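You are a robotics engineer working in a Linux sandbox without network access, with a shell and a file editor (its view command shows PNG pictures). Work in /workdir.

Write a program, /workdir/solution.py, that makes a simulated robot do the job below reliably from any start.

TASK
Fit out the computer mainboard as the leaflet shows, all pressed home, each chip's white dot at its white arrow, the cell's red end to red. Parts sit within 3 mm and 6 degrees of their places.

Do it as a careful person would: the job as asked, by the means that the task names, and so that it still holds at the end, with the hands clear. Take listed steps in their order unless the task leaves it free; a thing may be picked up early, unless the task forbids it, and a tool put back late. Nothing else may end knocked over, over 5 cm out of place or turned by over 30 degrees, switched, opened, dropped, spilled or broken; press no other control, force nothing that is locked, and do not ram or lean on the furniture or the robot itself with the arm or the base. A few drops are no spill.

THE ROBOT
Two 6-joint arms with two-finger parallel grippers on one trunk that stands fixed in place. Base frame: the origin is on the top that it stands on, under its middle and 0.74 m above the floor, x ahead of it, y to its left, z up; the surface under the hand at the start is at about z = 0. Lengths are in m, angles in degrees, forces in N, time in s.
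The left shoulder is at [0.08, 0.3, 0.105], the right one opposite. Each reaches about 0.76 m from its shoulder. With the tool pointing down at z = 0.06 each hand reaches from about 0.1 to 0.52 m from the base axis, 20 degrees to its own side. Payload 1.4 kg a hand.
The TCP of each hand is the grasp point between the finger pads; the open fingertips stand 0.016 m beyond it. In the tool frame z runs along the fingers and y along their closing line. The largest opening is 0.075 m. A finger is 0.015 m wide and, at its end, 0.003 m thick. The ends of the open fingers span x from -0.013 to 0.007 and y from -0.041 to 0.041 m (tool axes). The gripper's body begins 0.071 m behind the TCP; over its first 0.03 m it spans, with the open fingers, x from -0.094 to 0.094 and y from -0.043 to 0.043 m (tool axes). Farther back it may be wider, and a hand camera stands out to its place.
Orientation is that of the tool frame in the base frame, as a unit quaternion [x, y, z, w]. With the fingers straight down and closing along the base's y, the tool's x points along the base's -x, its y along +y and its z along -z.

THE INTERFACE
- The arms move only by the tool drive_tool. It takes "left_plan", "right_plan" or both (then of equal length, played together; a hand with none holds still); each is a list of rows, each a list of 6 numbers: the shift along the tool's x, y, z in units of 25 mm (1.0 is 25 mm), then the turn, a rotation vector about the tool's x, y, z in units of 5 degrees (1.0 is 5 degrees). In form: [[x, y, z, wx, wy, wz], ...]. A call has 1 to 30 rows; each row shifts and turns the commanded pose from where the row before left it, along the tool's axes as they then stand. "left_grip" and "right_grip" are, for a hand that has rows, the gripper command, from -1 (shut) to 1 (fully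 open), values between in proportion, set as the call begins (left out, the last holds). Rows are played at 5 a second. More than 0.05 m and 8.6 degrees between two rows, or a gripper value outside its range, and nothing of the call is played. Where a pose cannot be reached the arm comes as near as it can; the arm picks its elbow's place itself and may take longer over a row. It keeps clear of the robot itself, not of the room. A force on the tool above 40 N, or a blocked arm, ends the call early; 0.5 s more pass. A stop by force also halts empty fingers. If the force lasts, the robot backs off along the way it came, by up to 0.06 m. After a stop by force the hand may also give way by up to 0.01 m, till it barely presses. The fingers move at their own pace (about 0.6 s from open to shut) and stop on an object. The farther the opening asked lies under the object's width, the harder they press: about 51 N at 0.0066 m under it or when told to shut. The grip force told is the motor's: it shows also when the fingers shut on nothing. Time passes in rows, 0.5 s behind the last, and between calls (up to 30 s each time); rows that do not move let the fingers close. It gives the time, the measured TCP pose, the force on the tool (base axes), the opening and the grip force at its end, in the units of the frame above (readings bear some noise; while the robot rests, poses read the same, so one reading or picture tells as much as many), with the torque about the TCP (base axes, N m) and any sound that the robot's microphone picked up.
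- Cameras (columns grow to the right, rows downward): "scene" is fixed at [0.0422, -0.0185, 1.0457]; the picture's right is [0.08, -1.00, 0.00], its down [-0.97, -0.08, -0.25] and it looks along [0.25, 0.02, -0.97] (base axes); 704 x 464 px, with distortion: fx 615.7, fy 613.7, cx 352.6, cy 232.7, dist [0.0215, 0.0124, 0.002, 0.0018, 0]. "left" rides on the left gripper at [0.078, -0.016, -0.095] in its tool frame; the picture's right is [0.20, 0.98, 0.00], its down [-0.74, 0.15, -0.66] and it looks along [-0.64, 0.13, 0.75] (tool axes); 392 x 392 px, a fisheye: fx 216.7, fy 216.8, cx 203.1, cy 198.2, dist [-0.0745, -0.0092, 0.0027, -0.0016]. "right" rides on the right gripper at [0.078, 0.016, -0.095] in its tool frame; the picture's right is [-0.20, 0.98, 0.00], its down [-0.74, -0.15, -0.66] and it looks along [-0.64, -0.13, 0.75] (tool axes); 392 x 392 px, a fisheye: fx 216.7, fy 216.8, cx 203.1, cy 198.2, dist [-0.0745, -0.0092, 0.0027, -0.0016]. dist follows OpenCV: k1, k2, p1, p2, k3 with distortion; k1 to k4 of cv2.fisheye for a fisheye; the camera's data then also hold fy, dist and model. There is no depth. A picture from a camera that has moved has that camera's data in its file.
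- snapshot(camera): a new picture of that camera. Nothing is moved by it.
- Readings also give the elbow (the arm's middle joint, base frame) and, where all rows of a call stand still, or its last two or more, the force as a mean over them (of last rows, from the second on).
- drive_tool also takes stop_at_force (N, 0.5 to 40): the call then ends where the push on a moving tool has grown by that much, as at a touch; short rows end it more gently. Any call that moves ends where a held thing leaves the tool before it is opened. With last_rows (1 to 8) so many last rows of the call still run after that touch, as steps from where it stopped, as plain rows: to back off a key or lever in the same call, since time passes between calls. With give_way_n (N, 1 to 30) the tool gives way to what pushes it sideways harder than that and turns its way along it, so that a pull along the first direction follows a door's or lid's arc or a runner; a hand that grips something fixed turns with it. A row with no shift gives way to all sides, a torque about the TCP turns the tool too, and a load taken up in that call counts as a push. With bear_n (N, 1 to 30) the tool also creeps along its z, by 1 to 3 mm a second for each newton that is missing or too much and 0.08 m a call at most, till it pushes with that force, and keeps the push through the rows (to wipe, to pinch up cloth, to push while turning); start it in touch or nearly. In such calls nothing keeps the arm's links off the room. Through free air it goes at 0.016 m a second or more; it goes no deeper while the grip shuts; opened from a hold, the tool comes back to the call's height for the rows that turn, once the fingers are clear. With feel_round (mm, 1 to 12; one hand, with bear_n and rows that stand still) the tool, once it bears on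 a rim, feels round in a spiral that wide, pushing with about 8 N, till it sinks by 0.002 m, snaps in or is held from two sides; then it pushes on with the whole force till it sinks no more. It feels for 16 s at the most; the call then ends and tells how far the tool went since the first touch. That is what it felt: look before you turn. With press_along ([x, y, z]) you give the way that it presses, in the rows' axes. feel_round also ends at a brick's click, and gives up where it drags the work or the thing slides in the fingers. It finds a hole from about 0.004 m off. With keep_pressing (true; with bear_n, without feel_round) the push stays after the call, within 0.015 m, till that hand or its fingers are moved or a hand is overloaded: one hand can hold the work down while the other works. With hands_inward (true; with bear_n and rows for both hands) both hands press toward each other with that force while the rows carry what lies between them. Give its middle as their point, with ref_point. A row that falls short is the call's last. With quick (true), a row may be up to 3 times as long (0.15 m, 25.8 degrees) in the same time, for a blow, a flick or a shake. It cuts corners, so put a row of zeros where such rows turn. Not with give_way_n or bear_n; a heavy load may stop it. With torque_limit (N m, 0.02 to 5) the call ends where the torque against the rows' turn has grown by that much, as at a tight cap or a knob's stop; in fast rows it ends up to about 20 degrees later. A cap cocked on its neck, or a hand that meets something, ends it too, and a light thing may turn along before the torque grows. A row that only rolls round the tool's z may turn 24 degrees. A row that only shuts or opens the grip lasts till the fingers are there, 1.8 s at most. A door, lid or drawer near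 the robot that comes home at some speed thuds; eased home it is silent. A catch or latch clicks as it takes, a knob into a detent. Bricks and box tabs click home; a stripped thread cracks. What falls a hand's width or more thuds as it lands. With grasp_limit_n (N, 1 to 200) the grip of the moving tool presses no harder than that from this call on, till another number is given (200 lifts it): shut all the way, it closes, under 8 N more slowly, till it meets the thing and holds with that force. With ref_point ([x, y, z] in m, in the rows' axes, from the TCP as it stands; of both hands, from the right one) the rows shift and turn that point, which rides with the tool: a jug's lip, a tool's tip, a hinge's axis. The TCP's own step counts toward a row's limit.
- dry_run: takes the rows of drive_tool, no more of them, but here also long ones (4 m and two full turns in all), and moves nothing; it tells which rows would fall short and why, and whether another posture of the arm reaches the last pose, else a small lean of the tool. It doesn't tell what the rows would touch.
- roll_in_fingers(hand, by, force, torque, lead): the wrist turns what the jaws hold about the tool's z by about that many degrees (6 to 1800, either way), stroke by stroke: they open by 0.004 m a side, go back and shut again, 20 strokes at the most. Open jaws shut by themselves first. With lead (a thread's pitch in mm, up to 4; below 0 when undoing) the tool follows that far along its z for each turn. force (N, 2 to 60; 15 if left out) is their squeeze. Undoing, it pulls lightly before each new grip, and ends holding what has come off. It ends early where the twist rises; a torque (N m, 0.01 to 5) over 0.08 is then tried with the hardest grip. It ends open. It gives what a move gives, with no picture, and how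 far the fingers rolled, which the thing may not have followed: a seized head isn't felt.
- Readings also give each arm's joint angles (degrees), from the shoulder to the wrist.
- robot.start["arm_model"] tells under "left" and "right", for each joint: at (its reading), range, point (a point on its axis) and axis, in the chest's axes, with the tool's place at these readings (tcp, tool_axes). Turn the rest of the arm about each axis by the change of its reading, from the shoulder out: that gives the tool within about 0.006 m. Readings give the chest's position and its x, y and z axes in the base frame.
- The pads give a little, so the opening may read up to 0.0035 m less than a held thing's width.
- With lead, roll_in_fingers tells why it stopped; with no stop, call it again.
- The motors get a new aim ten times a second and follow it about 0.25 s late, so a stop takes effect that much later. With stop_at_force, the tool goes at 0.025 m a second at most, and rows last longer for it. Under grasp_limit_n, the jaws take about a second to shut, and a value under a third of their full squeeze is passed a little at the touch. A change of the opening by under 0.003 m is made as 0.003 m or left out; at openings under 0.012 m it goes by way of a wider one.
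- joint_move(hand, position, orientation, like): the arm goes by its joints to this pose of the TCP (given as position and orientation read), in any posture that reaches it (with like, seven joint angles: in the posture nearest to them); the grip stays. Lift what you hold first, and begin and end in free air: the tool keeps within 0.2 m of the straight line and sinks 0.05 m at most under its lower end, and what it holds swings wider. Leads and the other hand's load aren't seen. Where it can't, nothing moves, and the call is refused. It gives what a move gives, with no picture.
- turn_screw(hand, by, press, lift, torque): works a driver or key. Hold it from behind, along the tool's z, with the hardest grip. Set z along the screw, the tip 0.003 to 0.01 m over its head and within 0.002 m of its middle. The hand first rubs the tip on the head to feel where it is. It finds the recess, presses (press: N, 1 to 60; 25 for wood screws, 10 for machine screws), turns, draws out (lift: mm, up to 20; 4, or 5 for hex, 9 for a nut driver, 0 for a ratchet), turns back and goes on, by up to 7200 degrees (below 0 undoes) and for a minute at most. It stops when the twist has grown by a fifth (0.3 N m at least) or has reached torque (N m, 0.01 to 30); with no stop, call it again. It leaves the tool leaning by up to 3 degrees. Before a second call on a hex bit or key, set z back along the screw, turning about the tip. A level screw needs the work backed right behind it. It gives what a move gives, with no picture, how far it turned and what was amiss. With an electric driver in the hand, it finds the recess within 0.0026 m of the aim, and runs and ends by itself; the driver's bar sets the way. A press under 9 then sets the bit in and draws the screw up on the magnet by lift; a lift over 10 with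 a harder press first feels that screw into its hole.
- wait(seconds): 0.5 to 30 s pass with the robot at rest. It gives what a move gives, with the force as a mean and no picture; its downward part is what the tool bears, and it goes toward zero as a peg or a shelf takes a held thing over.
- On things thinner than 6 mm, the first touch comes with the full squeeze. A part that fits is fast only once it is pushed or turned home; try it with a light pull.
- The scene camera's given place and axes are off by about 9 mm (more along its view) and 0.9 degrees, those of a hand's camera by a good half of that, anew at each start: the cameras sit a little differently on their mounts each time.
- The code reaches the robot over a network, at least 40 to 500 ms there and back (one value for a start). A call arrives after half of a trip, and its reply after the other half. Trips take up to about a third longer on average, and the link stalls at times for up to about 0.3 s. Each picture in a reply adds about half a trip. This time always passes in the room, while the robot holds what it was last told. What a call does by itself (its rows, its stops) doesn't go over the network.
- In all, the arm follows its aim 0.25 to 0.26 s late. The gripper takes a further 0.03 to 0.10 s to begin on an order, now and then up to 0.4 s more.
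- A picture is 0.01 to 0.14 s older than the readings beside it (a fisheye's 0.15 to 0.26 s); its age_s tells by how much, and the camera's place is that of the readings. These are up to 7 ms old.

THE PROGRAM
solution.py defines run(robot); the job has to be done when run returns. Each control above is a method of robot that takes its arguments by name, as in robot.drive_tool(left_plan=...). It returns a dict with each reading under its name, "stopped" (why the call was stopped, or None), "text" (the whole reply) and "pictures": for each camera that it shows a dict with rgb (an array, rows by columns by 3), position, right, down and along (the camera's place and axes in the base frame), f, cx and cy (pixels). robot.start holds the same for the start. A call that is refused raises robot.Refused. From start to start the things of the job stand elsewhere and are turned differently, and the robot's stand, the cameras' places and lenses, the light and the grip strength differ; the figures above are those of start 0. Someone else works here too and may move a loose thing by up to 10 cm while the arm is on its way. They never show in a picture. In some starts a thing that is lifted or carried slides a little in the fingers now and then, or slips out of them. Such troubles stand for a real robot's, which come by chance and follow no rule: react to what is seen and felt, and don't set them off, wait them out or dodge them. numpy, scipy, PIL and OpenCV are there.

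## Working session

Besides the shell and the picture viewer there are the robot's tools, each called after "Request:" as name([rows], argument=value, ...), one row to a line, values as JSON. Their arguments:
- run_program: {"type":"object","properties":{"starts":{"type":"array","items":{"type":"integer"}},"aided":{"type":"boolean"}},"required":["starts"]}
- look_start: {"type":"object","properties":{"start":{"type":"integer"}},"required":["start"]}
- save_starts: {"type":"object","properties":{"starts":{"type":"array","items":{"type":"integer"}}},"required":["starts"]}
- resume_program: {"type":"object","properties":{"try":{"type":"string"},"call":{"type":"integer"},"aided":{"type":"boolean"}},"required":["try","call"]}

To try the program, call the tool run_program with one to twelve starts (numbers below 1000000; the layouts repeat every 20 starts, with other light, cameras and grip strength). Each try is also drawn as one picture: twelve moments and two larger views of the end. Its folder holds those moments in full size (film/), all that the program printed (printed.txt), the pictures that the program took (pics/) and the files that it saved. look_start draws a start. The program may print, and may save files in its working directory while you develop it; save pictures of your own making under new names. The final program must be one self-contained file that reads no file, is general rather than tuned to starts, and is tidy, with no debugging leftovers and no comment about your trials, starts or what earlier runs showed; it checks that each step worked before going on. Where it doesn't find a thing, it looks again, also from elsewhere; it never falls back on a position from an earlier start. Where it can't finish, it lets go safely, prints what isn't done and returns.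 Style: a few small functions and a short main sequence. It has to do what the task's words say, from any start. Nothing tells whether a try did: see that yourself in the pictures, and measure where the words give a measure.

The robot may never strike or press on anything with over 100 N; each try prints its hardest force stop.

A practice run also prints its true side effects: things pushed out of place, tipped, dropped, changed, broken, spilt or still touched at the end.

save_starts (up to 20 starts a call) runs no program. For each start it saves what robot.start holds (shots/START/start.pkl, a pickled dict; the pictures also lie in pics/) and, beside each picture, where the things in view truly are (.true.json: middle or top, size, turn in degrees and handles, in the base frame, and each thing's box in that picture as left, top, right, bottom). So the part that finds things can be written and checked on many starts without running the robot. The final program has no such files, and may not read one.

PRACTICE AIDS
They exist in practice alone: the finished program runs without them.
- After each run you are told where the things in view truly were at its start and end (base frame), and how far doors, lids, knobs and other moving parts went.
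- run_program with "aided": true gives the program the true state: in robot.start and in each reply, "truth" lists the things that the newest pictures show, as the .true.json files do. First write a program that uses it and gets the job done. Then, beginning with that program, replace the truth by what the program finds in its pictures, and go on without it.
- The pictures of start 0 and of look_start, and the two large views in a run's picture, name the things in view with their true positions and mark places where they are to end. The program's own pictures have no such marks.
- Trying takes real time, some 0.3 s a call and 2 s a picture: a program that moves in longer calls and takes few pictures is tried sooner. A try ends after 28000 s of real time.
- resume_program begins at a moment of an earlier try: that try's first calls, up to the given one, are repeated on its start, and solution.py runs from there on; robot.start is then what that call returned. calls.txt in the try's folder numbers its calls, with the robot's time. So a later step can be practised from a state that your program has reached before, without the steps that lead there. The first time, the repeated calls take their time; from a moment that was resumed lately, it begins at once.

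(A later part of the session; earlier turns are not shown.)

```bash
cd /workdir && cat dev/tr.sh; sh dev/tr.sh 014_start22 455 530 | cut -c1-220 | head -120
```

```text
# sh dev/tr.sh RUN FROM TO : trace lines between two call numbers
awk -v a=$2 -v b=$3 '{n=substr($1,2)+0; if(n>=a&&n<=b) print}' runs/$1/trace.txt | sed -E 's/ cpu [0-9.]+//; s/ [0-9]+s\]/]/; s/  +/ /g; s/\[ /[/g; s/ \]/]/g' | cut -c1-170
[455] press [0.58 0.52 -0.41 0.04 -0.08 -0.11] F [-1. 0.6 3.7] o 0.0
[457] look 79 l [-49. 118. 74.] corr [0.1 -0.2 0.5 -0.1 -0.1 0.1] fit 0.73 
[457] quality left port chip [-0.04]
[457] ===== memory module 1
[460] PLAN memory module 1 right from (-2.3 -255.7 35.0 yaw -0 tilt 4) to (0.0 -95.0 49.0 yaw -0 tilt 0) w 4 slant 4/0 yaw 90 tip -10.0
[463] look 80 r [-6. -256. 72.] corr [0.3 0.1 -0.1 -0. 0. 0.2] fit 0.62 
[463] recheck [-0.28 -0.16 -0. 0. -0. 0.18] ['0.63/84', '0.66/87'] q [-0.1]
[465] look 81 r [-4. -256. 56.] corr [0.1 -0.1 0.2 0.1 0. -0.1] fit 0.56 
[465] recheck [-0.19 -1.2 -0. 0. -0. -0.05] ['0.53/65', '0.55/68'] q [0.06]
[466] settle n=1 [-0.2 1.13 0.28 0.31 0.23 0.03]
[478] settle n=12 [1.34 -0.32 1.56 0.07 -0.01 -0.13]
[480] picked o 2.7
[483] look 82 r [0. -96. 71.] corr [-0.5 -0.5 0.1 -0. -0.1 -0.1] fit 0.67 
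[483] in hand [-0.04 0.14 0.04 0.01 -0.07 0.11] ['0.37/19', '0.62/26'] o 2.7
[484] settle n=1 [-0.34 0.1 -0.1 0.05 -0.05 0.01]
[485] look 83 r [-1. -95. 67.] corr [0.1 -0.1 0.2 -0. 0. 0.1] fit 0.67 
[485] in hand [-0.6 0.17 -0.13 -0.03 0.12 0.14] ['0.57/31', '0.62/33'] o 2.7
[487] settle n=2 [-0.11 0.57 -0.3 -0. 0.07 -0.1]
[488] set_on True n=3 [0.07 0.82 5.4 0.08 0.16 -0.06]
[489] press [-0.78 2.27 3.96 0.65 0.4 -0.07] F [0.3 -0. 12.1] o 2.7
[490] press [-1.19 2.32 0.68 0.56 0.65 0.06] F [0.2 -0.9 19.3] o 2.7
[491] press [-2.12 1.31 -1.1 0.48 1.06 0.09] F [-0.5 -0.3 25.7] o 2.7
[492] press [-3.09 0.92 -4.96 0.16 1.54 0.03] F [-1.2 -0.8 29.2] o 2.7
[493] press [-0.47 0.81 2.3 0.24 0.32 -0.14] F [-1.2 -0.5 3.9] o 2.7
[494] look 84 r [-1. -96. 59.] corr [0.3 -0.6 0.3 0. -0. 0.] fit 0.69 
[494] in hand [-0.28 0.12 -0.04 -0.02 -0.01 0.1] ['0.67/33', '0.67/33'] o 2.7
[496] TROUBLE top press
[498] look 85 r [1. -94. 76.] corr [-0. 0.1 -0.4 -0.1 0. -0.2] fit 0.66 
[499] settle n=1 [-0.29 -0.93 -1.33 -0.23 0.32 -0.27]
[500] set_on True n=2 [-0.11 -0.54 2.73 0.1 0. 0.05]
[501] press [-0.42 0.21 1.43 0.01 0.08 0.01] F [0.3 -0.7 9.6] o 0.0
[502] press [-0.69 0.32 0.32 0.09 0.16 0.03] F [-1.3 -1.8 17.6] o 0.0
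[503] press [-0.74 0.51 -0.68 0.18 0.25 0.2] F [-0.9 -0.8 23.4] o 0.0
[504] press [-3.27 -0.02 -5.63 -0.07 1.13 0.18] F [-1.1 -1.5 28.1] o 0.0
[505] press [-0.32 -0.45 2.04 -0.07 -0. 0.06] F [-1.5 -0.3 5.2] o 0.0
[506] TROUBLE top press
[508] look 86 r [-0. -94. 78.] corr [-0.4 0.6 0.2 0.1 0. 0.1] fit 0.66 
[509] settle n=1 [-0.71 0.31 -1.22 0.02 0.27 0.01]
[510] set_on True n=2 [-0.25 0.65 3.25 0.18 0.1 0.01]
[511] press [-0.71 1.48 1.44 0.43 0.35 0.16] F [-0.6 0.1 10.9] o 0.0
[512] press [-0.84 1.73 0.23 0.67 0.44 0.16] F [-2.2 -0.7 17.3] o 0.0
[513] TEXT stopped in row 4 (right hand): the force on the tool passed its limit at 40 N (the readings are from after the stop); the commanded pose is now the measured on
[513] press [-1.37 -0.38 5.29 -0.3 0.1 0.19] F [-2.2 -1.3 1.2] o 0.0
[514] TROUBLE the right arm was stopped (stopped in row 4 (right hand): the force on the tool passed its limit at 40 N (the readings are from after the stop); the command
[514] ===== memory module 1
[516] look 87 r [10. -99. 103.] corr [0.2 -0.8 -0.4 0.1 0.1 0.] fit 0.78 
[518] look 88 r [10. -88. 104.] corr [-0.8 0.4 -0.1 -0.1 -0.1 -0.1] fit 0.71 
[520] look 89 r [-1. -80. 103.] corr [-0. 0.2 0. -0. 0.2 0.1] fit 0.68 
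[520] lying memory module 1 (-3.5 -93.3 47.8 yaw 179 tilt 168) q 0.01
[520] measured q -0.11 0.69/166 (-2.7 -93.2 41.3 yaw -1 tilt 5)
[520] measured q -0.05 0.64/141 (-2.6 -93.5 46.5 yaw 179 tilt 175)
[520] measured q -0.40 0.22/60 (-1.9 -93.9 47.7 yaw -178 tilt 14)
[520] measured q -0.12 0.62/154 (-2.2 -93.6 39.9 yaw -1 tilt 4)
[520] inspect True 0.62/154 (-2.6 -93.5 46.5 yaw 179 tilt 175)
[524] PLAN memory module 1 right from (-0.5 -93.7 36.2 yaw 179 tilt 175) to (-115.5 -35.1 57.7 yaw -23 tilt 102) w 4 slant 40/38 yaw 67 tip -4.7
[526] look 90 r [-6. -98. 83.] corr [0. 0.9 0. -0. 0.1 0.] fit 0.66 
[526] recheck [-0.37 -0.12 0. 0. 0. 0.94] ['0.47/46', '0.46/41'] q [-0.05]
[528] look 91 r [-5. -99. 64.] corr [-0.2 0.2 -0.1 -0.1 -0.1 -0.] fit 0.69 
[528] recheck [0.16 0. 0. 0. 0. 0.44] ['0.45/33', '0.21/16'] q [-0.09]
[529] settle n=1 [-0.96 0.58 0.1 0.44 0.14 0.02]
```

```bash
cd /workdir && cat src/d_arm.py
```

```text
# ---------------------------------------------------------------- arms

FINGER_POINTS = np.vstack([FINGERS[1].corners, Thing(FINGERS[1].solids[:1]).skin(300)[0], FINGERS[1].skin(120)[0],
                           FINGERS[1].samples[abs(FINGERS[1].samples[:, 2] - 16) < 0.1, :3]])
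BODY = Thing([box(96, 55, (-135, -69), HAND, 16), disc(-44, 0, (-270, -135), 60, HAND, 25)])
BODY_POINTS = np.vstack([BODY.corners, BODY.samples[:, :3], BODY.skin(300)[0]])


def hand_room(Ts, opening, things, load=np.zeros((0, 3)), most=8.0):
    """For each tool pose, how far hand and load stay clear of the things, less a margin that grows up the hand."""
    points = np.vstack([(FINGER_POINTS + [0, opening / 2, 0]) * [1, side, 1] for side in (-1, 1)] + [BODY_POINTS, load])
    gaps = gap(carry(Ts, points).reshape(-1, 3), things, most).reshape(len(Ts), -1)
    return np.where(gaps < most, gaps - np.clip(0.06 * (TIP - points[:, 2]), 0, 5), most).min(1)


def upright(x, y, z, yaw, lean=0):
    """The tool pointing down, turned by yaw and leaning about its closing line."""
    return pose(x, y, z, rz=yaw) @ pose(ry=180 + lean)


def rows_through(path):
    return [(step(A, B) / [25, 25, 25, 5, 5, 5]).round(6).tolist() for A, B in zip(path, path[1:])]


def pose_from(place, turn):
    T = np.eye(4)
    T[:3, :3], T[:3, 3] = turn.as_matrix(), np.multiply(place, 1000)
    return T


class Arm:
    """An arm whose joint offsets, wrist error, stand and base-joint play are learnt from each picture."""

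    JITTER = spread_of(0.5, 0.5, 0.5, 0.2, 0.2, 0.2)
    STAND_DOUBT = spread_of(*[0] * 12, 10, 10, 2, 0.4, 0.4, 2, 0)
    STIFFNESS = np.array([1.4, 1.4, 1.4, 0.175, 0.175, 0.175])  # N m per degree
    STRETCHED, FOLDED = 47, 118  # bends of the elbow: below, the arm is too sluggish; above, the hand may meet its foot

    def __init__(self, robot, side, scene):
        self.robot, self.side, self.scene, self.sign = robot, side, scene, 1 if side == 'left' else -1
        model, chest = robot.start['arm_model'][side], robot.start['chest position']
        self.used = np.flatnonzero(np.any(model['axis'], axis=1))
        self.zero, self.limits, axes, points = (np.array(model[k], float)[self.used] for k in ('at', 'range', 'axis', 'point'))
        self.axes, self.points = axes / norm(axes, axis=1, keepdims=True), (points + chest) * 1000
        self.tool = pose_from(np.add(model['tcp'], chest), Rotation.from_matrix(np.transpose(model['tool_axes'])))
        self.stand, self.errors, self.local = pose(), np.r_[np.zeros(18), -0.12], pose()
        self.doubt = spread_of(*[1.5] * 6, 2, 2, 2, 0.4, 0.4, 0.4, 0, 0, 2, 0, 0, 0, 0.04) + self.STAND_DOUBT
        self.joints, self.play, self.tint, self.trunk = self.zero, 0, np.zeros(3), Thing(trunk_shape(-self.sign))
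        self.part, self.held, self.width, self.snapped = None, None, 0, False
        self.note(robot.start)
        self.aim = self.parked = self.joints
        picture = robot.start['pictures'][side]
        turn = Rotation.from_matrix(np.transpose([picture[k] for k in ('right', 'down', 'along')]))
        self.mount = inv(self.chain(self.joints)[0]) @ pose_from(picture['position'], turn)

    def chain(self, joints):
        """The tool's pose as the motors tell it, and its Jacobian in the tool's axes."""
        links = poses(np.c_[np.zeros((6, 3)), self.axes * (joints - self.zero)[:, None]])
        links[:, :3, 3] = self.points - np.einsum('nij,nj->ni', links[:, :3, :3], self.points)
        for i in range(1, 6):
            links[i] = links[i - 1] @ links[i]
        T = links[5] @ self.tool
        axes = np.einsum('nij,nj->ni', links[:, :3, :3], self.axes)
        levers = T[:3, 3] - np.einsum('nij,nj->ni', links[:, :3, :3], self.points) - links[:, :3, 3]
        return T, np.c_[np.radians(np.cross(axes, levers)) @ T[:3, :3], axes @ T[:3, :3]].T

    def solve(self, T, joints):
        """Joint angles for a pose as the motors tell it, or None."""
        for _ in range(16):
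            reached, jacobian = self.chain(joints)
            miss = step(reached, T)
            if abs(miss).max() < 0.005:
                return np.r_[joints[:5], (joints[5] + 180) % 360 - 180]
            change = np.linalg.solve(jacobian.T @ jacobian + 1e-4 * np.eye(6), jacobian.T @ miss)
            joints = joints + change * min(1, 40 / abs(change).max())
        return None

    def slack(self, errors):
        return errors[:6] + np.r_[errors[18] * self.play, np.zeros(5)]

    def model(self, joints, errors):
        return poses(errors[12:18]) @ self.stand @ self.chain(joints + self.slack(errors))[0] @ poses(errors[6:12])

    @property
    def T(self):
        """Where the tool truly is."""
        return self.model(self.joints, self.errors) @ self.local

    @property
    def foot(self):
        return carry(self.stand, self.points)[0, :2]

    @property
    def holds(self):
        return max(self.width - 4, 1) < self.opening < self.width + 3

    def allows(self, joints, margin=0.0):
        return joints is not None and (abs(joints - self.limits.mean(1)) < np.ptp(self.limits, axis=1) / 2 - margin).all()

    def joints_for(self, T, margin=0.5):
        """The readings at which the tool truly has the pose T, or None where that is out of reach."""
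        told = inv(poses(self.errors[12:18]) @ self.stand) @ T @ inv(poses(self.errors[6:12]) @ self.local)
        swing = np.degrees(np.arctan2(*(told[1::-1, 3] - self.points[0, 1::-1])))
        roll = (swing - np.degrees(np.arctan2(-told[0, 1], told[1, 1])) + 180) % 360 - 180
        if abs(roll) > 150 or norm(told[:2, 3] - self.points[0, :2]) > 680:
            return None
        joints = self.solve(told, np.array([swing, 25, 78, 77, 90, roll]))
        if joints is not None:
            joints = joints - self.slack(self.errors)
        return joints if self.allows(joints, margin) else None

    def unfolded(self, joints):
        """A posture above the given one in which the hand is well clear of the arm's foot."""
        joints = joints + max(joints[2] - self.FOLDED, 0) * np.array([0, 0, -1, 1, 0, 0])
        return np.clip(joints, *(self.limits + [0.5, -0.5]).T)

    def folds_clear(self, joints):
        """Whether the hand keeps clear of the robot's body at these joint angles, with a little to spare."""
        return joints[2] < self.FOLDED or self.dry_run(*(joints + [0, 0, 2, 0, 0, 0]).round())

    @lru_cache(None)
    def dry_run(self, *joints):
        stops = [self.aim, self.unfolded(self.aim), self.unfolded(np.array(joints)), joints]
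        path = np.vstack([np.linspace(a, b, n) for a, b, n in zip(stops, stops[1:], (5, 16, 9))])
        return 'body' not in self.robot.dry_run(**{self.side + '_plan': rows_through([self.chain(a)[0] for a in path])})['text']

    def push(self, joints, point, force):
        """How far the command must lead the joints for a point of the tool to press straight down with the force."""
        T, jacobian = self.chain(joints + self.errors[:6])
        down = -force * T[2, :3]
        return (np.degrees(down) @ jacobian[:3] + np.cross(point, down) @ jacobian[3:]) / 1000 / self.STIFFNESS

    def surroundings(self, but=None):
        return self.scene.known(but) + [self.trunk.at(self.stand)]

    def note(self, reply):
        """Take in a reply's readings."""
        read = pose_from(reply[self.side + '_position'], Rotation.from_quat(reply[self.side + '_orientation']))
        told = np.array(reply[self.side + '_joint angles'])[self.used]
        joints = self.solve(read, told)
        joints = told if joints is None else joints
        self.play, self.joints = np.clip(self.play + (joints[0] - self.joints[0]) / 0.15, -1, 1), joints
        self.opening, self.text = reply[self.side + '_opening'] * 1000, reply['text']
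        self.snapped = (self.snapped or 'snap' in self.text) and 'pop' not in self.text

    def drive(self, *stops, opening=None, pace=35, rest=2):
        """Move the command through these joint angles and let it rest; a stop on the way is trouble."""
        stops = [self.aim] + [np.clip(joints, self.limits[:, 0] + 0.3, self.limits[:, 1] - 0.3) for joints in stops]
        angles = [self.aim]
        for first, last in zip(stops, stops[1:]):
            whole = step(self.chain(first)[0], self.chain(last)[0])
            n = np.ceil(max(norm(whole[:3]) / pace, norm(whole[3:]) / 7.8, abs(last - first).max() / 12))
            angles += list(np.linspace(first, last, int(n) + 1)[1:])
        rows = rows_through([self.chain(joints)[0] for joints in angles]) + [[0] * 6] * rest
        grip = {} if opening is None else {self.side + '_grip': float(np.clip(opening / 37.5 - 1, -1, 1))}
        for i in range(0, len(rows), 30):
            try:
                reply = self.robot.drive_tool(**{self.side + '_plan': rows[i:i + 30]}, **grip)
            except self.robot.Refused as refusal:
                raise Trouble(f'a move was refused ({refusal})')
            self.note(reply)
            stopped = reply['stopped'] or 'out of reach' in self.text
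            self.aim = angles[min(i + 30, len(angles) - 1)]
            if stopped or abs(self.aim - self.joints).max() > 6 + norm(reply[self.side + '_ft_force']) / 2:
                self.aim = self.joints
            if self.part and not self.holds:
                self.part.last, self.part = self.T @ self.held, None
                raise Trouble('it slipped out of the fingers')
            if stopped:
                raise Trouble(f'the {self.side} arm was stopped ({reply["stopped"] or "out of reach"})')

    def goal(self, T):
        joints = self.joints_for(T)
        if joints is None:
            raise Trouble(f'out of the {self.side} arm\'s reach')
        return joints

    def go(self, T, **options):
        """A short move to the pose T."""
        self.drive(self.goal(T), **options)

    def rise(self, height, **options):
        """Go straight up, or where the arm can't do that, tip it back at the shoulder."""
        joints = self.joints_for(pose(z=height) @ self.T)
        self.drive(self.joints - [0, height / 6, 0, 0, 0, 0] if joints is None else joints, **options)

    def settle(self, T, within, tries):
        """Work the tool to the pose T against the joints' friction; `within` is given in the board's axes."""
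        goal, lead = self.goal(T), self.aim - self.joints
        for _ in range(tries):
            miss = step(self.T, T).reshape(2, 3) @ self.T[:3, :3].T
            if (abs(miss.ravel()) < within).all():
                return
            lead = np.clip(lead, -1.5, 1.5)
            self.drive(goal + lead)
            lead += 0.7 * (goal - self.joints)

    def travel(self, goal, opening=None):
        """A long move to these joint angles, by the lowest way that keeps clear of everything."""
        start, end = self.unfolded(self.joints), self.unfolded(goal)
        (first, _), (last, _) = self.chain(start), self.chain(end)
        whole = step(first, last)
        n = int(max(norm(whole[:3]) / 32, norm(whole[3:]) / 7, abs(end - start)[5] / 7)) + 2
        bent, straight = np.linspace(start, end, n), []
        for joints, place in zip(bent, np.linspace(first[:3, 3], last[:3, 3], n)):
            T = self.chain(joints)[0]
            T[:3, 3] = place
            straight.append(self.solve(T, joints))
        ways = [np.array(straight), bent] if all(self.allows(j) and j[2] < self.FOLDED + 1 for j in straight) else [bent]
        load = carry(self.held, self.part.corners) if self.part else np.zeros((0, 3))
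        width = self.opening if opening is None else opening
        best, least = None, np.inf
        for lift, way in product((0, 4, 8, 13, 20), ways):
            if lift < least:
                way = way - [0, lift, 0, 0, 0, 0]
                Ts = np.array([self.model(joints, self.errors) for a, b in zip(way, way[1:])
                               for joints in np.linspace(a, b, 3, endpoint=False)])
                cost = lift + 2 * np.maximum(7 - hand_room(Ts, width, self.surroundings(), load, 12.0), 0).sum()
                best, least = (way, cost) if cost < least else (best, least)
        self.drive(*best, end, goal, opening=opening, pace=42)

    def put(self, view):
        """Give a view the hand's present pose."""
        T = self.T
        view.T, view.tint = T @ self.mount, self.tint
        view.hand = hand_at(T, self.opening) + [self.trunk.at(self.stand)] + ([self.part.at(T @ self.held)] if self.part else [])
        return view

    def snap(self):
        return self.put(View(self.robot.snapshot(camera=self.side)['pictures'][self.side]))

    def learn(self, view):
        """Learn from the known things in a view where the hand truly is; tells the share and number of edges that fit."""
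        self.local = pose()
        guess = self.T
        slopes = np.transpose([step(guess, self.model(self.joints, self.errors + 0.01 * e)) for e in np.eye(19)]) / 0.01
        spread = slopes @ self.doubt @ slopes.T + self.JITTER
        off, left, fit, count = align([self.put(view)], self.scene.landmarks(), self.scene.known(), guess, spread,
                                      np.trace(spread) > 6)
        if fit > 0.4:
            gain = self.doubt @ slopes.T @ inv(spread)
            self.errors = self.errors - gain @ off
            self.doubt = self.doubt - gain @ (spread - left) @ gain.T
            self.local = inv(self.T) @ guess @ inv(poses(off))
        return fit, count

    def look(self, view=None):
        """Take a picture and learn from it. Where it fits badly, see whether the mat lies elsewhere."""
        view, before = view or self.snap(), dict(vars(self))
        view.fit, count = self.learn(view)
        if view.fit < 0.5:
            first = dict(vars(self))
            vars(self).update(before)
            shift, _ = find_kit([self.put(view)], (0, 0), 100, (0,))
            self.stand, self.doubt = inv(shift) @ self.stand, self.doubt + self.STAND_DOUBT
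            fit, more = self.learn(view)
            if fit > 0.5 and more > 1.25 * count + 40:
                view.fit = fit
            else:
                vars(self).update(first)
        if view.fit > 0.4:
            self.tint = tint_of(self.put(view), self.scene.known())
        return self.put(view)

    def fit_fingers(self, views, needed):
        """Set the camera's place on the hand by where the open fingers show in the mean of the views, if they fit that well."""
        view, hand, pivot = copy(views[0]), hand_at(pose(), 75), pose(z=10)
        view.rgb, view.T, view.hand = np.mean([other.rgb ** 2.2 for other in views], 0) ** (1 / 2.2), self.mount, []
        pivot[:3, :3], blur = self.mount[:3, :3], Thing([box(900, 900, (200, 209), (130, 150, 160), 0)], pose())
        off, _, fit, _ = align([view], hand[:2], [blur] + hand, pivot, spread_of(4, 4, 8, 0.1, 0.1, 0.1), True)
        if fit > needed:
            self.mount = inv(about(pivot, off)) @ self.mount
        return fit > needed
```

```bash
cd /workdir && cat src/e_plan.py; cat dev/wrap.py
```

```text
# ---------------------------------------------------------------- parts, and how to take hold of them

# A pair of faces to pinch: their middle, the tool's yaw (0: closing along y), the width, and how far beyond
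# that middle the fingertips go at best and at least.
Faces = namedtuple('Faces', 'middle yaw width deepest shallowest')
Grip = namedtuple('Grip', 'T width cost')  # the tool's pose in the part's axes
HALF_TURN, HOVER, GAPE, DICE = pose(rz=180), 35, 10, np.random.default_rng(0)
ON_REST, LOOSE = spread_of(1.2, 1.2, 0.1, 0.1, 0.1, 1.2), spread_of(2, 2, 1.5, 2.5, 2.5, 2.5)
# how the mat's rests and racks hold a part of each kind
RESTS = {'chip': [pose(x, y, 28.8) for x, y in ((30, 232.3), (-40, 320.3), (-110, 320.3), (-40, 232.3),
                                                (30, 320.3), (100, 232.3), (100, 320.3), (-110, 232.3))],
         'memory': [pose(-1 - 39.08 * i, -255.7, 14, ry=-3.57) @ pose(z=21) for i in range(4)],
         'fuse': [pose(118.3, -320.9, 27.3)], 'cell': [pose(114.7, -235.5, 26.9)]}


class Part(Thing):
    """A thing to be fitted at one of its homes, from where it is clear of its socket `rise` mm higher up."""

    def __init__(self, name, kind, solids, homes, rise, faces, needs=None):
        super().__init__(solids)
        self.name, self.kind, self.homes, self.rise, self.faces, self.needs = name, kind, homes, rise, faces, needs
        self.looks, self.last, self.spread, self.views, self.done, self.setbacks = Looks(self, 400), None, None, [], False, 0
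        self.shiny = solids[0].mirror and kind != 'sink'

    def lay(self, T, spread=None):
        """Note where it lies; a spread says that this is measured well enough for gripping."""
        if self.kind in ('cell', 'fuse') and abs(T[2, 1]) < 0.8:
            T = T @ pose(ry=np.degrees(np.arctan2(T[2, 0], T[2, 2])))
        self.T, self.last, self.spread = T, T, spread

    @property
    def pivot(self):
        return pose(*carry(self.last, self.middle[None])[0])


class Scene:
    """All that is known to be on the table."""

    def __init__(self):
        self.fixed, self.arms = [Thing(shape(), pose()) for shape in (board_shape, bench_shape, room_shape)], []
        self.parts = [Part(name, 'chip', chip_shape(length, width, *paint), [pose(x, y, 37)], 4.2,
                           [Faces((0, 0, -2), 90, 2 * width + 2.2, 2.2, -0.6), Faces((0, 0, -2.2), 0, 2 * length, 2, -0.6)])
                      for name, (x, y, length, width, *paint) in CHIPS.items()]
        self.parts += [Part(f'memory module {i + 1}', 'memory', memory_shape(), [pose(x, -95, 49)], 5.6,
                            [Faces((-1.25, 0, -7), 90, 3.8, 3, -1)]) for i, x in enumerate(MEMORY_SLOTS)]
        fuse, sink = pose(-50, -23, 37.8), pose(48, 30, 51)
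        self.parts += [
            Part('fuse', 'fuse', fuse_shape(), [fuse, fuse @ HALF_TURN], 3.5, [Faces((0, 0, 0), 90, 5.4, 3, 1.2)]),
            Part('cell', 'cell', cell_shape(), [pose(52.1, -68.1, 38.2)], 9.2,
                 [Faces((0, 0, 0), 0, 24, -2, -4.5), Faces((0, 0, 0), 90, 14.6, 3, 1.4)]),
            Part('modulator', 'can', modulator_shape(), [pose(54.2, -119.3, 51.6)], 5,
                 [Faces((-5, 0, -9.5), 0, 43.4, 3, -3), Faces((0, 6, -9.5), 90, 27.5, 3, -3)]),
            Part('heat sink', 'sink', sink_shape(), [sink, sink @ HALF_TURN], 4.5,
                 [Faces((0, 0, -7), 90, 19.2, 3, -2), Faces((0, 0, -14), 0, 57, 3, 0), Faces((0, 0, -4.5), 0, 51.8, 3, -3)],
                 needs=self.parts[1])]

    def known(self, but=None):
        return self.fixed + [part for part in self.parts if part.T is not None and part is not but]

    def landmarks(self):
        return self.fixed + [part for part in self.parts if part.T is not None and part.spread is not None and not part.shiny]


def slant(T):
    """How far a tool's pose is from pointing straight down."""
    return np.degrees(np.arccos(np.clip(-T[2, 2], -1, 1)))


def grips_on(part, T):
    """The grips from above on a part at the pose T, each as a row from deep to shallow; setbacks shuffle their costs."""
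    for (rank, faces), flip, lean in product(enumerate(part.faces), (0, 180), range(-176, 184, 4)):
        G = pose(*faces.middle) @ upright(0, 0, 0, faces.yaw + flip, lean)
        if slant(T @ G) < 50:
            cost = 12 * rank + 0.5 * slant(T @ G) + DICE.normal() * 5 * max(part.setbacks - 1, 0)
            yield [Grip(G @ pose(z=depth - TIP), faces.width, cost + 3 * (faces.deepest - depth))
                   for depth in np.arange(faces.deepest, faces.shallowest - 0.1, -0.4)]


def reaches(arm, T, grip, pressing=False):
    """Whether the arm can hold a part at the pose T and above it, with some joint travel to spare."""
    joints = arm.joints_for(T @ grip.T, 3)
    if joints is None or joints[2] < arm.STRETCHED:
        return False
    if pressing and not arm.allows(joints + arm.push(joints, inv(grip.T)[:3, 3], 25), 0.5):
        return False
    return arm.joints_for(pose(z=20) @ T @ grip.T, 1.5) is not None


def has_room(arm, part, T, grip):
    """Whether the hand can come down on a part at the pose T and shut without meeting anything else."""
    things, H = arm.surroundings(part), T @ grip.T
    way = np.array([approach(H, by) for by in (0, 10, 22)])
    return (hand_room(way[:1], grip.width, things, most=6.0)[0] > 0.8
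            and hand_room(way[:1], grip.width + 4, [part.at(T)], most=6.0)[0] > 0
            and hand_room(way, grip.width + GAPE, things, most=6.0).min() > 0.8)


def folds_clear(arm, H):
    """Whether the arm keeps clear of the robot's body with the tool at the pose H and above it."""
    postures = (arm.joints_for(approach(H, by)) for by in (0, HOVER))
    return all(joints is None or arm.folds_clear(joints) for joints in postures)


def approach(H, by):
    """The tool's pose H drawn back upward, in the plane of the finger pads."""
    up = H[2, :3] * [1, 0, 1]
    return H @ pose(*by * up / norm(up))


def deepest_grip(arm, part, row, places):
    grip = next((grip for grip in row if all(has_room(arm, part, T, grip) for T in places)), None)
    return grip if grip and all(folds_clear(arm, T @ grip.T) for T in places) else None


def direct_plans(arms, part, T):
    """The ways to take a part from the pose T straight home, as arm, grip and home; the better ones first."""
    options = [(row[0].cost + slant(home @ row[0].T), row, home) for row in grips_on(part, T) for home in part.homes
               if slant(home @ row[0].T) < 41]
    for (cost, row, home), arm in product(sorted(options, key=lambda option: option[0]), arms):
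        if reaches(arm, home, row[0], True) and reaches(arm, T, row[0]):
            grip = deepest_grip(arm, part, row, (T, home))
            if grip:
                yield cost + grip.cost - row[0].cost, arm, grip, home


def topple(T):
    """0 for a part that is upright, 1 on its side, 2 upside down."""
    return int(T[2, 2] < 0.6) + int(T[2, 2] < -0.6)


def takings(arms, part, T):
    """The arms and rows of grips by which a part can be taken from the pose T."""
    for row, arm in product(sorted(grips_on(part, T), key=lambda row: row[0].cost), arms):
        if reaches(arm, T, row[0]) and has_room(arm, part, T, row[-1]):
            yield arm, row


def leads_on(arms, part, T):
    """Whether a part at the pose T can go straight home or, if it lies toppled, be turned up further."""
    if topple(T):
        return any(slant(part.homes[0] @ row[0].T) < 90 * topple(T) - 28 for _, row in takings(arms, part, T))
    return any(direct_plans(arms, part, T))


def free_spots(arm, part, face):
    """Poses, on the given face and with any yaw, in which the part can lie on bare mat or table; near ones first."""
    lying_so, n = face @ pose(*-part.middle), 2000
    corners = carry(lying_so, part.corners)
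    footprint = np.array(list(product(np.linspace(-1, 1, 9), np.linspace(-1, 1, 9), [0]))) * (abs(corners).max(0) + 11)
    spots = poses(np.c_[DICE.uniform((-215, -380), (125, 380), (n, 2)), np.zeros((n, 3)), DICE.uniform(-180, 180, n)])
    heights = skyline(arm.surroundings(part))(carry(spots, footprint))
    spots[:, 2, 3] = heights.max(1) - corners[:, 2].min()
    from_feet = np.min([norm(spots[:, :2, 3] - other.foot, axis=1) for other in arm.scene.arms], 0)
    spots = spots[(np.ptp(heights, axis=1) < 0.5) & (heights.max(1) < MAT_TOP + 1) & (from_feet > 225)]
    return spots[np.argsort(norm(spots[:, :2, 3] - part.last[:2, 3] / 2, axis=1) - 6 * spots[:, 2, 3])] @ lying_so


def tipped(part, spot, grip, by):
    """The part's pose over a spot, tipped about the closing line so that the tool leans less."""
    axis = pose(*part.middle - grip.T[:3, 3]) @ grip.T
    T = min((spot @ about(axis, [0, 0, 0, 0, way * by, 0]) for way in (-1, 1)), key=lambda T: slant(T @ grip.T))
    return pose(z=carry(spot, part.corners)[:, 2].min() - carry(T, part.corners)[:, 2].min()) @ T


def staging_plans(arms, part):
    """Ways to set a part down so that the job can go on from there: arm, grip and pose."""
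    rows, now = list(takings(arms, part, part.T)), topple(part.T)
    onward = [(face, by) for by in (0, 12, 24) for face in FACES if topple(face) < max(now, 1)]
    for (face, by), (arm, row) in product(onward + [(face, 0) for face in FACES if 0 < topple(face) == now], rows):
        if slant(tipped(part, face, row[0], by) @ row[0].T) < 42:
            spots = [(spot, tipped(part, spot, row[0], by)) for spot in free_spots(arm, part, face)[:80]]
            for spot, T in [(spot, T) for spot, T in spots if reaches(arm, T, row[0])][:12]:
                grip = deepest_grip(arm, part, row, (part.T, T))
                if grip and leads_on(arms, part, spot):
                    yield arm, grip, T


def plan(arms, part):
    """The arm, the grip, and the pose to bring the part to: its home, or else a spot on the way there."""
    direct = [way for _, way in zip(range(4), direct_plans(arms, part, part.T))]
    way = min(direct, key=lambda way: way[0])[1:] if direct else next(staging_plans(arms, part), None)
    if way is None:
        raise DeadEnd('no way to take hold of it')
    return way




# ======== development logging
import pickle, time, traceback
np.set_printoptions(precision=2, suppress=True, linewidth=200)
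LOG, VIEWS, EVENTS, STATE = [], [], [], dict(tag='', truth={}, t=0)
CAP = 1500
_F = open('trace.txt', 'w')
def say(*a):
    print('[%d %.0fs]' % (len(LOG), STATE['t']), *a, file=_F, flush=True)
class Rec:
    def __init__(s, robot): s.robot = robot; s.start = robot.start; s.Refused = robot.Refused
    def __getattr__(s, name):
        def call(**kw):
            if len(LOG) - STATE.get('dry', 0) > CAP: raise RuntimeError('call cap')
            r = getattr(s.robot, name)(**kw); LOG.append((name, kw, {k: v for k, v in r.items() if k != 'pictures'})); STATE['t'] = r.get('time', STATE['t'])
            x = extra_text(r); STATE['dry'] = STATE.get('dry', 0) + (name == 'dry_run')
            if x and name == 'drive_tool': say('   TEXT', x[:200])
            return r
        return call
def extra_text(r):
    return ' | '.join(l for l in r['text'].split('\n') if l and not l.startswith(('time', 'left_', 'right_', 'chest', 'left joints', 'right joints', 'stops so far')))
def hook(owner, name):
    def deco(f):
        g = globals() if owner is None else None
        old = g[name] if g else getattr(owner, name)
        new = lambda *a, **k: f(old, *a, **k)
        if g: g[name] = new
        else: setattr(owner, name, new)
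    return deco
def brief(T): return '(%.1f %.1f %.1f yaw %.0f tilt %.0f)' % (*T[:3, 3], np.degrees(np.arctan2(-T[0, 1], T[1, 1])), np.degrees(np.arccos(min(1, abs(T[2, 2])))) if T[2, 2] < -0.5 and 0 else np.degrees(np.arccos(np.clip(T[2, 2], -1, 1))))
def world_miss(A, B): return (step(A, B).reshape(2, 3) @ A[:3, :3].T).ravel()
@hook(Arm, 'look')
def _(old, arm, view=None):
    T, st, t = arm.T, arm.stand, time.process_time(); v = old(arm, view)
    say('  look %d %s' % (len(VIEWS), arm.side[0]), arm.T[:3, 3].round(), 'corr', world_miss(T, arm.T).round(1), 'fit %.2f' % v.fit, 'RESTAND' + brief(arm.stand @ inv(st)) if arm.stand is not st else '', 'cpu %.1f' % (time.process_time() - t))
    VIEWS.append(dict(T=v.T, tool=arm.T, open=arm.opening, fit=v.fit, count=0, tag=STATE['tag'], f=v.focal, c=v.centre, bend=v.bend, tint=v.tint, side=arm.side, call=len(LOG), stand=arm.stand,
                      parts={p.name: p.T for p in arm.scene.parts}, load=(arm.part.name, arm.held) if arm.part else None, joints=arm.joints))
    return v
@hook(Arm, 'settle')
def _(old, arm, T, within, tries):
    n = len(LOG); r = old(arm, T, within, tries); say('  settle n=%d' % (len(LOG) - n), world_miss(T, arm.T)); return r
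@hook(Arm, 'fit_fingers')
def _(old, arm, *a):
    m = arm.mount; r = old(arm, *a); say('fingers', r, (arm.mount @ inv(m))[:3, 3], STATE['al'][-1]); return r
@hook(Arm, 'drive')
def _(old, arm, *a, **k):
    try: return old(arm, *a, **k)
    finally:
        if STATE.get('press') is not None:
            r = LOG[-1][2]; say('   press', world_miss(STATE['press'], arm.T @ arm.held), 'F', np.array(r.get(arm.side + '_mean force', r[arm.side + '_ft_force'])).round(1), 'o %.1f' % arm.opening)
@hook(None, 'press')
def _(old, arm, part, home):
    STATE['press'] = min(part.homes, key=lambda h: abs(h - home).sum())
    try: return old(arm, part, home)
    finally: STATE['press'] = None
@hook(None, 'set_on')
def _(old, arm, home, *a):
    n = len(LOG); r = old(arm, home, *a); say('  set_on', r, 'n=%d' % (len(LOG) - n), world_miss(home, arm.T @ arm.held)); return r
@hook(None, 'measured')
def _(old, scene, part, T, views):
    r = old(scene, part, T, views); say('  measured q %.2f' % r[0], STATE['al'][-1], brief(r[2] @ pose(*part.middle))); return r
@hook(None, 'press_on_top')
def _(old, *a):
    say('TROUBLE top press'); print(STATE['tag'], 'top press', len(LOG)); old(*a)
@hook(None, 'look_at_load')
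def _(old, arm):
    h = arm.held; STATE['al'] = []; old(arm); say('  in hand', step(pose(), pose(z=4 - TIP) @ arm.held @ inv(h) @ pose(z=TIP - 4)), STATE['al'][-2:], 'o %.1f' % arm.opening)
@hook(None, 'align')
def _(old, *a, **k):
    r = old(*a, **k); STATE.setdefault('al', []).append('%.2f/%d' % r[2:]); return r
@hook(None, 'recheck')
def _(old, arm, part, planned):
    T = part.T
    try: old(arm, part, planned)
    finally: say('  recheck', world_miss(T, part.last), STATE['al'][-2:], 'q', STATE.get('q'))
@hook(None, 'quality_of')
def _(old, part, Ts, *a):
    r = STATE['q'] = old(part, Ts, *a)
    if len(Ts) > 1 or (part.spread is None and len(a[0]) == 1): say('  quality', part.name, r)
    return r
@hook(None, 'lying')
def _(old, part, *a):
    t = time.process_time(); r = old(part, *a); say('  lying', part.name, brief(r[0] @ pose(*part.middle)), 'q %.2f cpu %.1f' % (r[1], time.process_time() - t)); return r
@hook(None, 'inspect')
def _(old, scene, part, T):
    r = old(scene, part, T); say(' inspect', r, STATE['al'][-1], brief(part.T @ pose(*part.middle)) if r else ''); return r
@hook(None, 'dot_lead')
def _(old, chip, views):
    r = old(chip, views)
    if abs(r) < 30: say('  dot', chip.name, '%.1f' % r)
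    return r
@hook(None, 'find_kit')
def _(old, *a):
    r = old(*a); say('  kit', brief(r[0]), '%.2f' % r[1]); return r
@hook(None, 'plan')
def _(old, arms, part):
    t = time.process_time(); arm, g, T = r = old(arms, part)
    say('PLAN', part.name, arm.side, 'from', brief(part.T), 'to', brief(T), 'w %.0f slant %.0f/%.0f yaw %.0f tip %.1f cpu %.1f' % (g.width, slant(part.T @ g.T), slant(T @ g.T), np.degrees(np.arctan2(-(T @ g.T)[0, 1], (T @ g.T)[1, 1])), (g.T @ [0, 0, TIP, 1])[2], time.process_time() - t)); return r
@hook(None, 'pick')
def _(old, arm, part, grip):
    try: old(arm, part, grip)
    finally: say(' picked o %.1f' % arm.opening)
@hook(None, 'attempt')
def _(old, subject, action, *a):
    STATE['tag'] = subject; say('=====', subject)
    def inner(*b):
        try: action(*b)
        except Trouble as e: say('TROUBLE', e); raise type(e)('%s [%d]' % (e, len(LOG)))
    return old(subject, inner, *a)
@hook(None, 'run')
def _(old, robot):
    try: old(Rec(robot))
    except Exception: print(traceback.format_exc()[-1500:])
    finally:
        print('calls', len(LOG), 'looks', len(VIEWS), 'time %.0f cpu %.0f' % (STATE['t'], time.process_time()), 'dry', STATE.get('dry', 0))
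        pickle.dump((LOG, VIEWS), open('log.pkl', 'wb'))
```

```bash
cd /workdir && cat dev/run.py dev/lib.py | head -120; cat dev/presses.py; ls runs/014_start22 | head -20; ls runs/014_start22/pics | wc -l
```

```text
exec(open('/workdir/dev/lib.py').read())
_load('e_plan','f_job')
class Run:
    def __init__(s,name):
        s.d=glob.glob('/workdir/runs/'+name)[0]; s.LOG,s.V=pickle.load(open(s.d+'/log.pkl','rb'))
        s.files=sorted([f for f in glob.glob(s.d+'/pics/*.png') if not f.split('/')[-1].startswith('000_')],key=lambda f:int(f.split('/')[-1].split('_')[0]))
        s.nsnap=np.cumsum([l[0]=='snapshot' for l in s.LOG]); s.scene=SCENE; s.P={p.name:p for p in SCENE.parts}
    def view(s,i):
        d=s.V[i]; v=View.__new__(View); v.rgb=cv2.imread(s.files[s.nsnap[d['call']-1]-1])[...,::-1].astype(np.float32)
        v.T,v.focal,v.centre,v.bend,v.tint,v.fit,v.d=d['T'],d['f'],d['c'],d['bend'],d['tint'],d['fit'],d
        v.hand=hand_at(d['tool'],d['open'])+[Thing(trunk_shape(-1 if d['side']=='left' else 1),d['stand'])]
        if d['load']: v.hand.append(s.P[d['load'][0]].at(d['tool']@d['load'][1]))
        return v
    def set(s,i):
        for n,T in s.V[i]['parts'].items(): s.P[n].T=T; s.P[n].last=T
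    def between(s,a,b): return [i for i,d in enumerate(s.V) if a<=d['call']<=b]
SCENE=Scene()
import sys,pickle,json,glob,copy,time
def _load(*names):
    for n in names: exec(compile(open('/workdir/src/%s.py'%n).read(),n,'exec'),globals())
_load('a_geom','c_vision')
np.set_printoptions(precision=2,suppress=True,linewidth=180)
def cam_pose(p):
    T=np.eye(4); T[:3,:3]=Rotation.from_matrix(np.array([p['right'],p['down'],p['along']]).T).as_matrix(); T[:3,3]=np.array(p['position'])*1000; return T
def tool_pose(r,side):
    T=np.eye(4); T[:3,:3]=Rotation.from_quat(r[side+'_orientation']).as_matrix(); T[:3,3]=np.array(r[side+'_position'])*1000; return T
def show(view,gamma=0.7): return (255*(np.clip(view.rgb[...,::-1],0,255)/255.)**gamma).astype(np.uint8)
def draw(view,targets,scene,sc=3,crop=None,gamma=0.7):
    im=cv2.resize(show(view,gamma),None,fx=sc,fy=sc,interpolation=cv2.INTER_CUBIC)
    P,uv,n,dc=outline(view,targets,scene)
    if len(P):
        d,s=measure(view,uv,n,dc,2)
        for a,e,q in zip(uv,d,s): cv2.circle(im,tuple(int(z) for z in ((a+0.5)*sc-0.5).round()),1,(0,255,255) if abs(e)<0.7 and q>3 else (0,0,255),-1)
    if crop: x,y,w,h=crop; im=im[int(y*sc):int((y+h)*sc),int(x*sc):int((x+w)*sc)]
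    return im
def sheet(rows):
    n=max(len(r) for r in rows); return np.vstack([np.hstack(r+[np.zeros_like(rows[0][0])]*(n-len(r))) for r in rows])
def grid(ims,n): return sheet([ims[i:i+n] for i in range(0,len(ims),n)])
def zoom(v,P,half,n=300,gamma=0.7,up=(0,0,1),things=(),label=None):
    P=np.array(P,float); t=v.T[:3,3]; d=P-t; L=norm(d); d/=L
    r=np.cross(d,up)
    if norm(r)<0.2: r=np.cross(d,[1,0,0])
    r/=norm(r); w=np.cross(d,r)
    g=np.linspace(-half,half,n); W=P+g[None,:,None]*r+g[:,None,None]*w
    im=sample(show(v,gamma),v.project(W.reshape(-1,3)).reshape(n,n,2),cv2.INTER_LANCZOS4)
    for th in things:
        Q=carry(th.T,th.samples[:,:3])-t; ray=Q/norm(Q,axis=1)[:,None]; vis=cast(list(things)+v.hand,t,ray)[0]>norm(Q,axis=1)-1
        s=L/(Q@d); x=(Q@r*s+half)/(2*half)*(n-1); y=(Q@w*s+half)/(2*half)*(n-1)
        for a,b,k in zip(x[vis],y[vis],s[vis]):
            if k>0 and 0<=a<n-2 and 0<=b<n-2: im[int(round(b)):int(round(b))+2,int(round(a)):int(round(a))+2]=(255,0,255)
    cv2.putText(im,label or '%.0f %.0f %.0f'%tuple(t-P),(2,12),0,.4,(0,255,255),1)
    return im
def best_views(B,P,k,minang=14):
    c=[]; P=np.array(P,float)
    for v in B:
        uv=v.project(P[None]); Q=P-v.T[:3,3]
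        if not v.shows(uv)[0] or norm(uv-v.centre)>175: continue
        if (cast(v.hand,v.T[:3,3],v.rays(uv+np.array([[0,0],[12,0],[-12,0],[0,12],[0,-12]])))[0]<norm(Q)).any(): continue
        c.append((norm(Q)*getattr(v,'dull',1),v))
    c.sort(key=lambda a:a[0]); out=[]
    for _,v in c:
        d=v.T[:3,3]-P; d/=norm(d)
        if all(d@e<np.cos(np.radians(minang)) for e,_ in out): out.append((d,v))
    return [v for _,v in out[:k]]
def shapefit(groups,build,p,free,reaches=(4,3,3,2,2,2,2,2),prior=3.0):
    """groups: dicts(views, scene, pivot, spread, X); build(p,view,g)->targets (Things) before the group's motion X."""
    for reach in reaches:
        H=np.eye(len(free))/prior**2; b=np.zeros(len(free)); keep=[]; res=[]
        for g in groups:
            g.setdefault('x',np.zeros(6)); JP=[];JC=[];D=[];S=[]
            for v in g['views']:
                X=g['pivot']@poses(g['x'])@inv(g['pivot'])
                tg=build(p,v,g)
                for t in tg: t.T=X@t.T
                P,uv,n,dc=outline(v,tg,g['scene']+tg)
                if len(P)<3: continue
                d,s=measure(v,uv,n,dc,reach)
                allP=np.vstack([carry(t.T,t.samples[:,:3]) for t in tg])
                from scipy.spatial import cKDTree
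                idx=cKDTree(allP).query(P)[1]
                if '_W' not in p or p['_W'][0]!=(id(g),id(v),reach,str(p.get('_it'))):pass
                Wt=[]
                for t in tg:
                    for so in t.solids: Wt.append(edge_weights(so))
                cols=[]
                for k in free:
                    q=dict(p); q[k]+=0.01; t2=build(q,v,g); j=0; out=[]
                    for t in t2:
                        for so in t.solids: out.append(carry(X@t.T,Wt[j]@so.corners)); j+=1
                    cols.append(((v.project(np.vstack(out)[idx])-uv)*n).sum(1)/0.01)
                JP.append(np.array(cols).T); D.append(d); S.append(s)
                JC.append(((v.project(carry(g['pivot']@poses(g['x']+0.01*np.eye(6))@inv(g['pivot'])@inv(X),P))-uv)*n).sum(2).T/0.01)
            if not D: continue
            Jp,Jc,d,s=np.vstack(JP),np.vstack(JC),np.concatenate(D),np.concatenate(S)
            w=np.clip(s/12,0,1)**2/(1+(d/(0.25*reach))**2)**2; res.append(abs(d)[s>3])
            Pi=inv(g['spread']); A=inv(Jc.T@(Jc*w[:,None])+Pi); Cc=Jc.T@(Jp*w[:,None]); bc=Jc.T@(w*d)-Pi@g['x']
            H+=Jp.T@(Jp*w[:,None])-Cc.T@A@Cc; b+=Jp.T@(w*d)-Cc.T@A@bc; keep.append((g,A,Cc,bc))
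        x=np.linalg.solve(H,b)
        for k,dx in zip(free,x): p[k]+=dx
        for g,A,Cc,bc in keep: g['x']=g['x']+A@(bc-Cc@x)
    res=np.concatenate(res); sd=np.sqrt(np.diag(inv(H)))*0.5
    print('median %.3f n %d'%(np.median(res),len(res))); print(', '.join('%s=%.2f%s'%(k,p[k],'(%.1f)'%e if e>0.15 else '') for k,e in zip(free,sd)))
def edge_weights(so):
    if not hasattr(so,'_W'):
        W=np.zeros((len(so.samples),len(so.corners)))
        for r,s in zip(W,so.samples):
            rel=so.corners-s[:3]; t=rel@s[3:]; on=np.flatnonzero(norm(rel-t[:,None]*s[3:],axis=1)<1e-4)
            i,j=on[t[on].argmin()],on[t[on].argmax()]; r[i]=t[j]/(t[j]-t[i]); r[j]=1-r[i]
        so._W=W
    return so._W
_load('b_model','c_region','d_arm')
OFF={1:(-50,50),2:(0,-100),5:(0,-100),10:(0,50),12:(0,50),13:(-50,-100),17:(-50,0)}
def kit_of(st): return np.array([363.,26,0])+np.r_[OFF.get(st%20,(0,0)),0]
def unpack(d):
    v=View.__new__(View); v.rgb=d['rgb'].astype(np.float32); v.T=d['T']; v.focal,v.centre,v.bend=d['f'],d['c'],d['bend']; v.hand=hand_at(d['tool'],d['open']); v.open=d['open']; v.tint=np.zeros(3); v.tool=d['tool']; v.tag=d['tag']; v.fit=d['fit']; v.count=d['count']; return v
def load_views(run):
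    LOG,ex=pickle.load(open('/workdir/runs/%s/log.pkl'%run,'rb'))
    return {k:[unpack(d) for d in ex[k]] for k in ('left','right')}
def all_views():
    out=[]
import sys,re,glob
for run in sys.argv[1:]:
  for d in sorted(glob.glob('runs/'+run+'*')):
    print('##',d); name='';cur=[];pick='';last='';hand=''
    def flush():
        global cur
        if cur: print('  %-14s'%name[:14],' '.join(cur))
        cur=[]
    for l in open(d+'/trace.txt'):
        n=l.split()[0][1:]
        m=re.search(r'===== (.*)',l)
        if m: flush(); name=m.group(1); continue
        v=re.findall(r'-?\d+\.?\d*',l.split(']',1)[1])
        if 'settle' in l:
            flush(); last='n%s(%s %s %s)'%tuple([v[0]]+['%.1f'%float(a) for a in v[1:4]])
        elif 'picked' in l: print('  %-14s'%name[:14],'[%s] PICK'%n,last,'o',v[0])
        elif '   press' in l:
            if not cur: cur=['  [%s]'%n,last,'at(%.1f %.1f)'%(float(v[0]),float(v[1]))]
            cur.append('%.1f@%.0f'%(float(v[2]),float(v[8])))
        elif 'heard' in l: cur.append(l.split('heard:')[1].strip().upper()[:12])
        elif 'TROUBLE' in l and 'nowhere' not in l and 'no way' not in l and 'no longer' not in l: flush(); print('  !!',l.strip()[:80])
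    flush()
calls.txt
film
film.png
log.pkl
pics
printed.txt
solution.py
trace.txt
388
```

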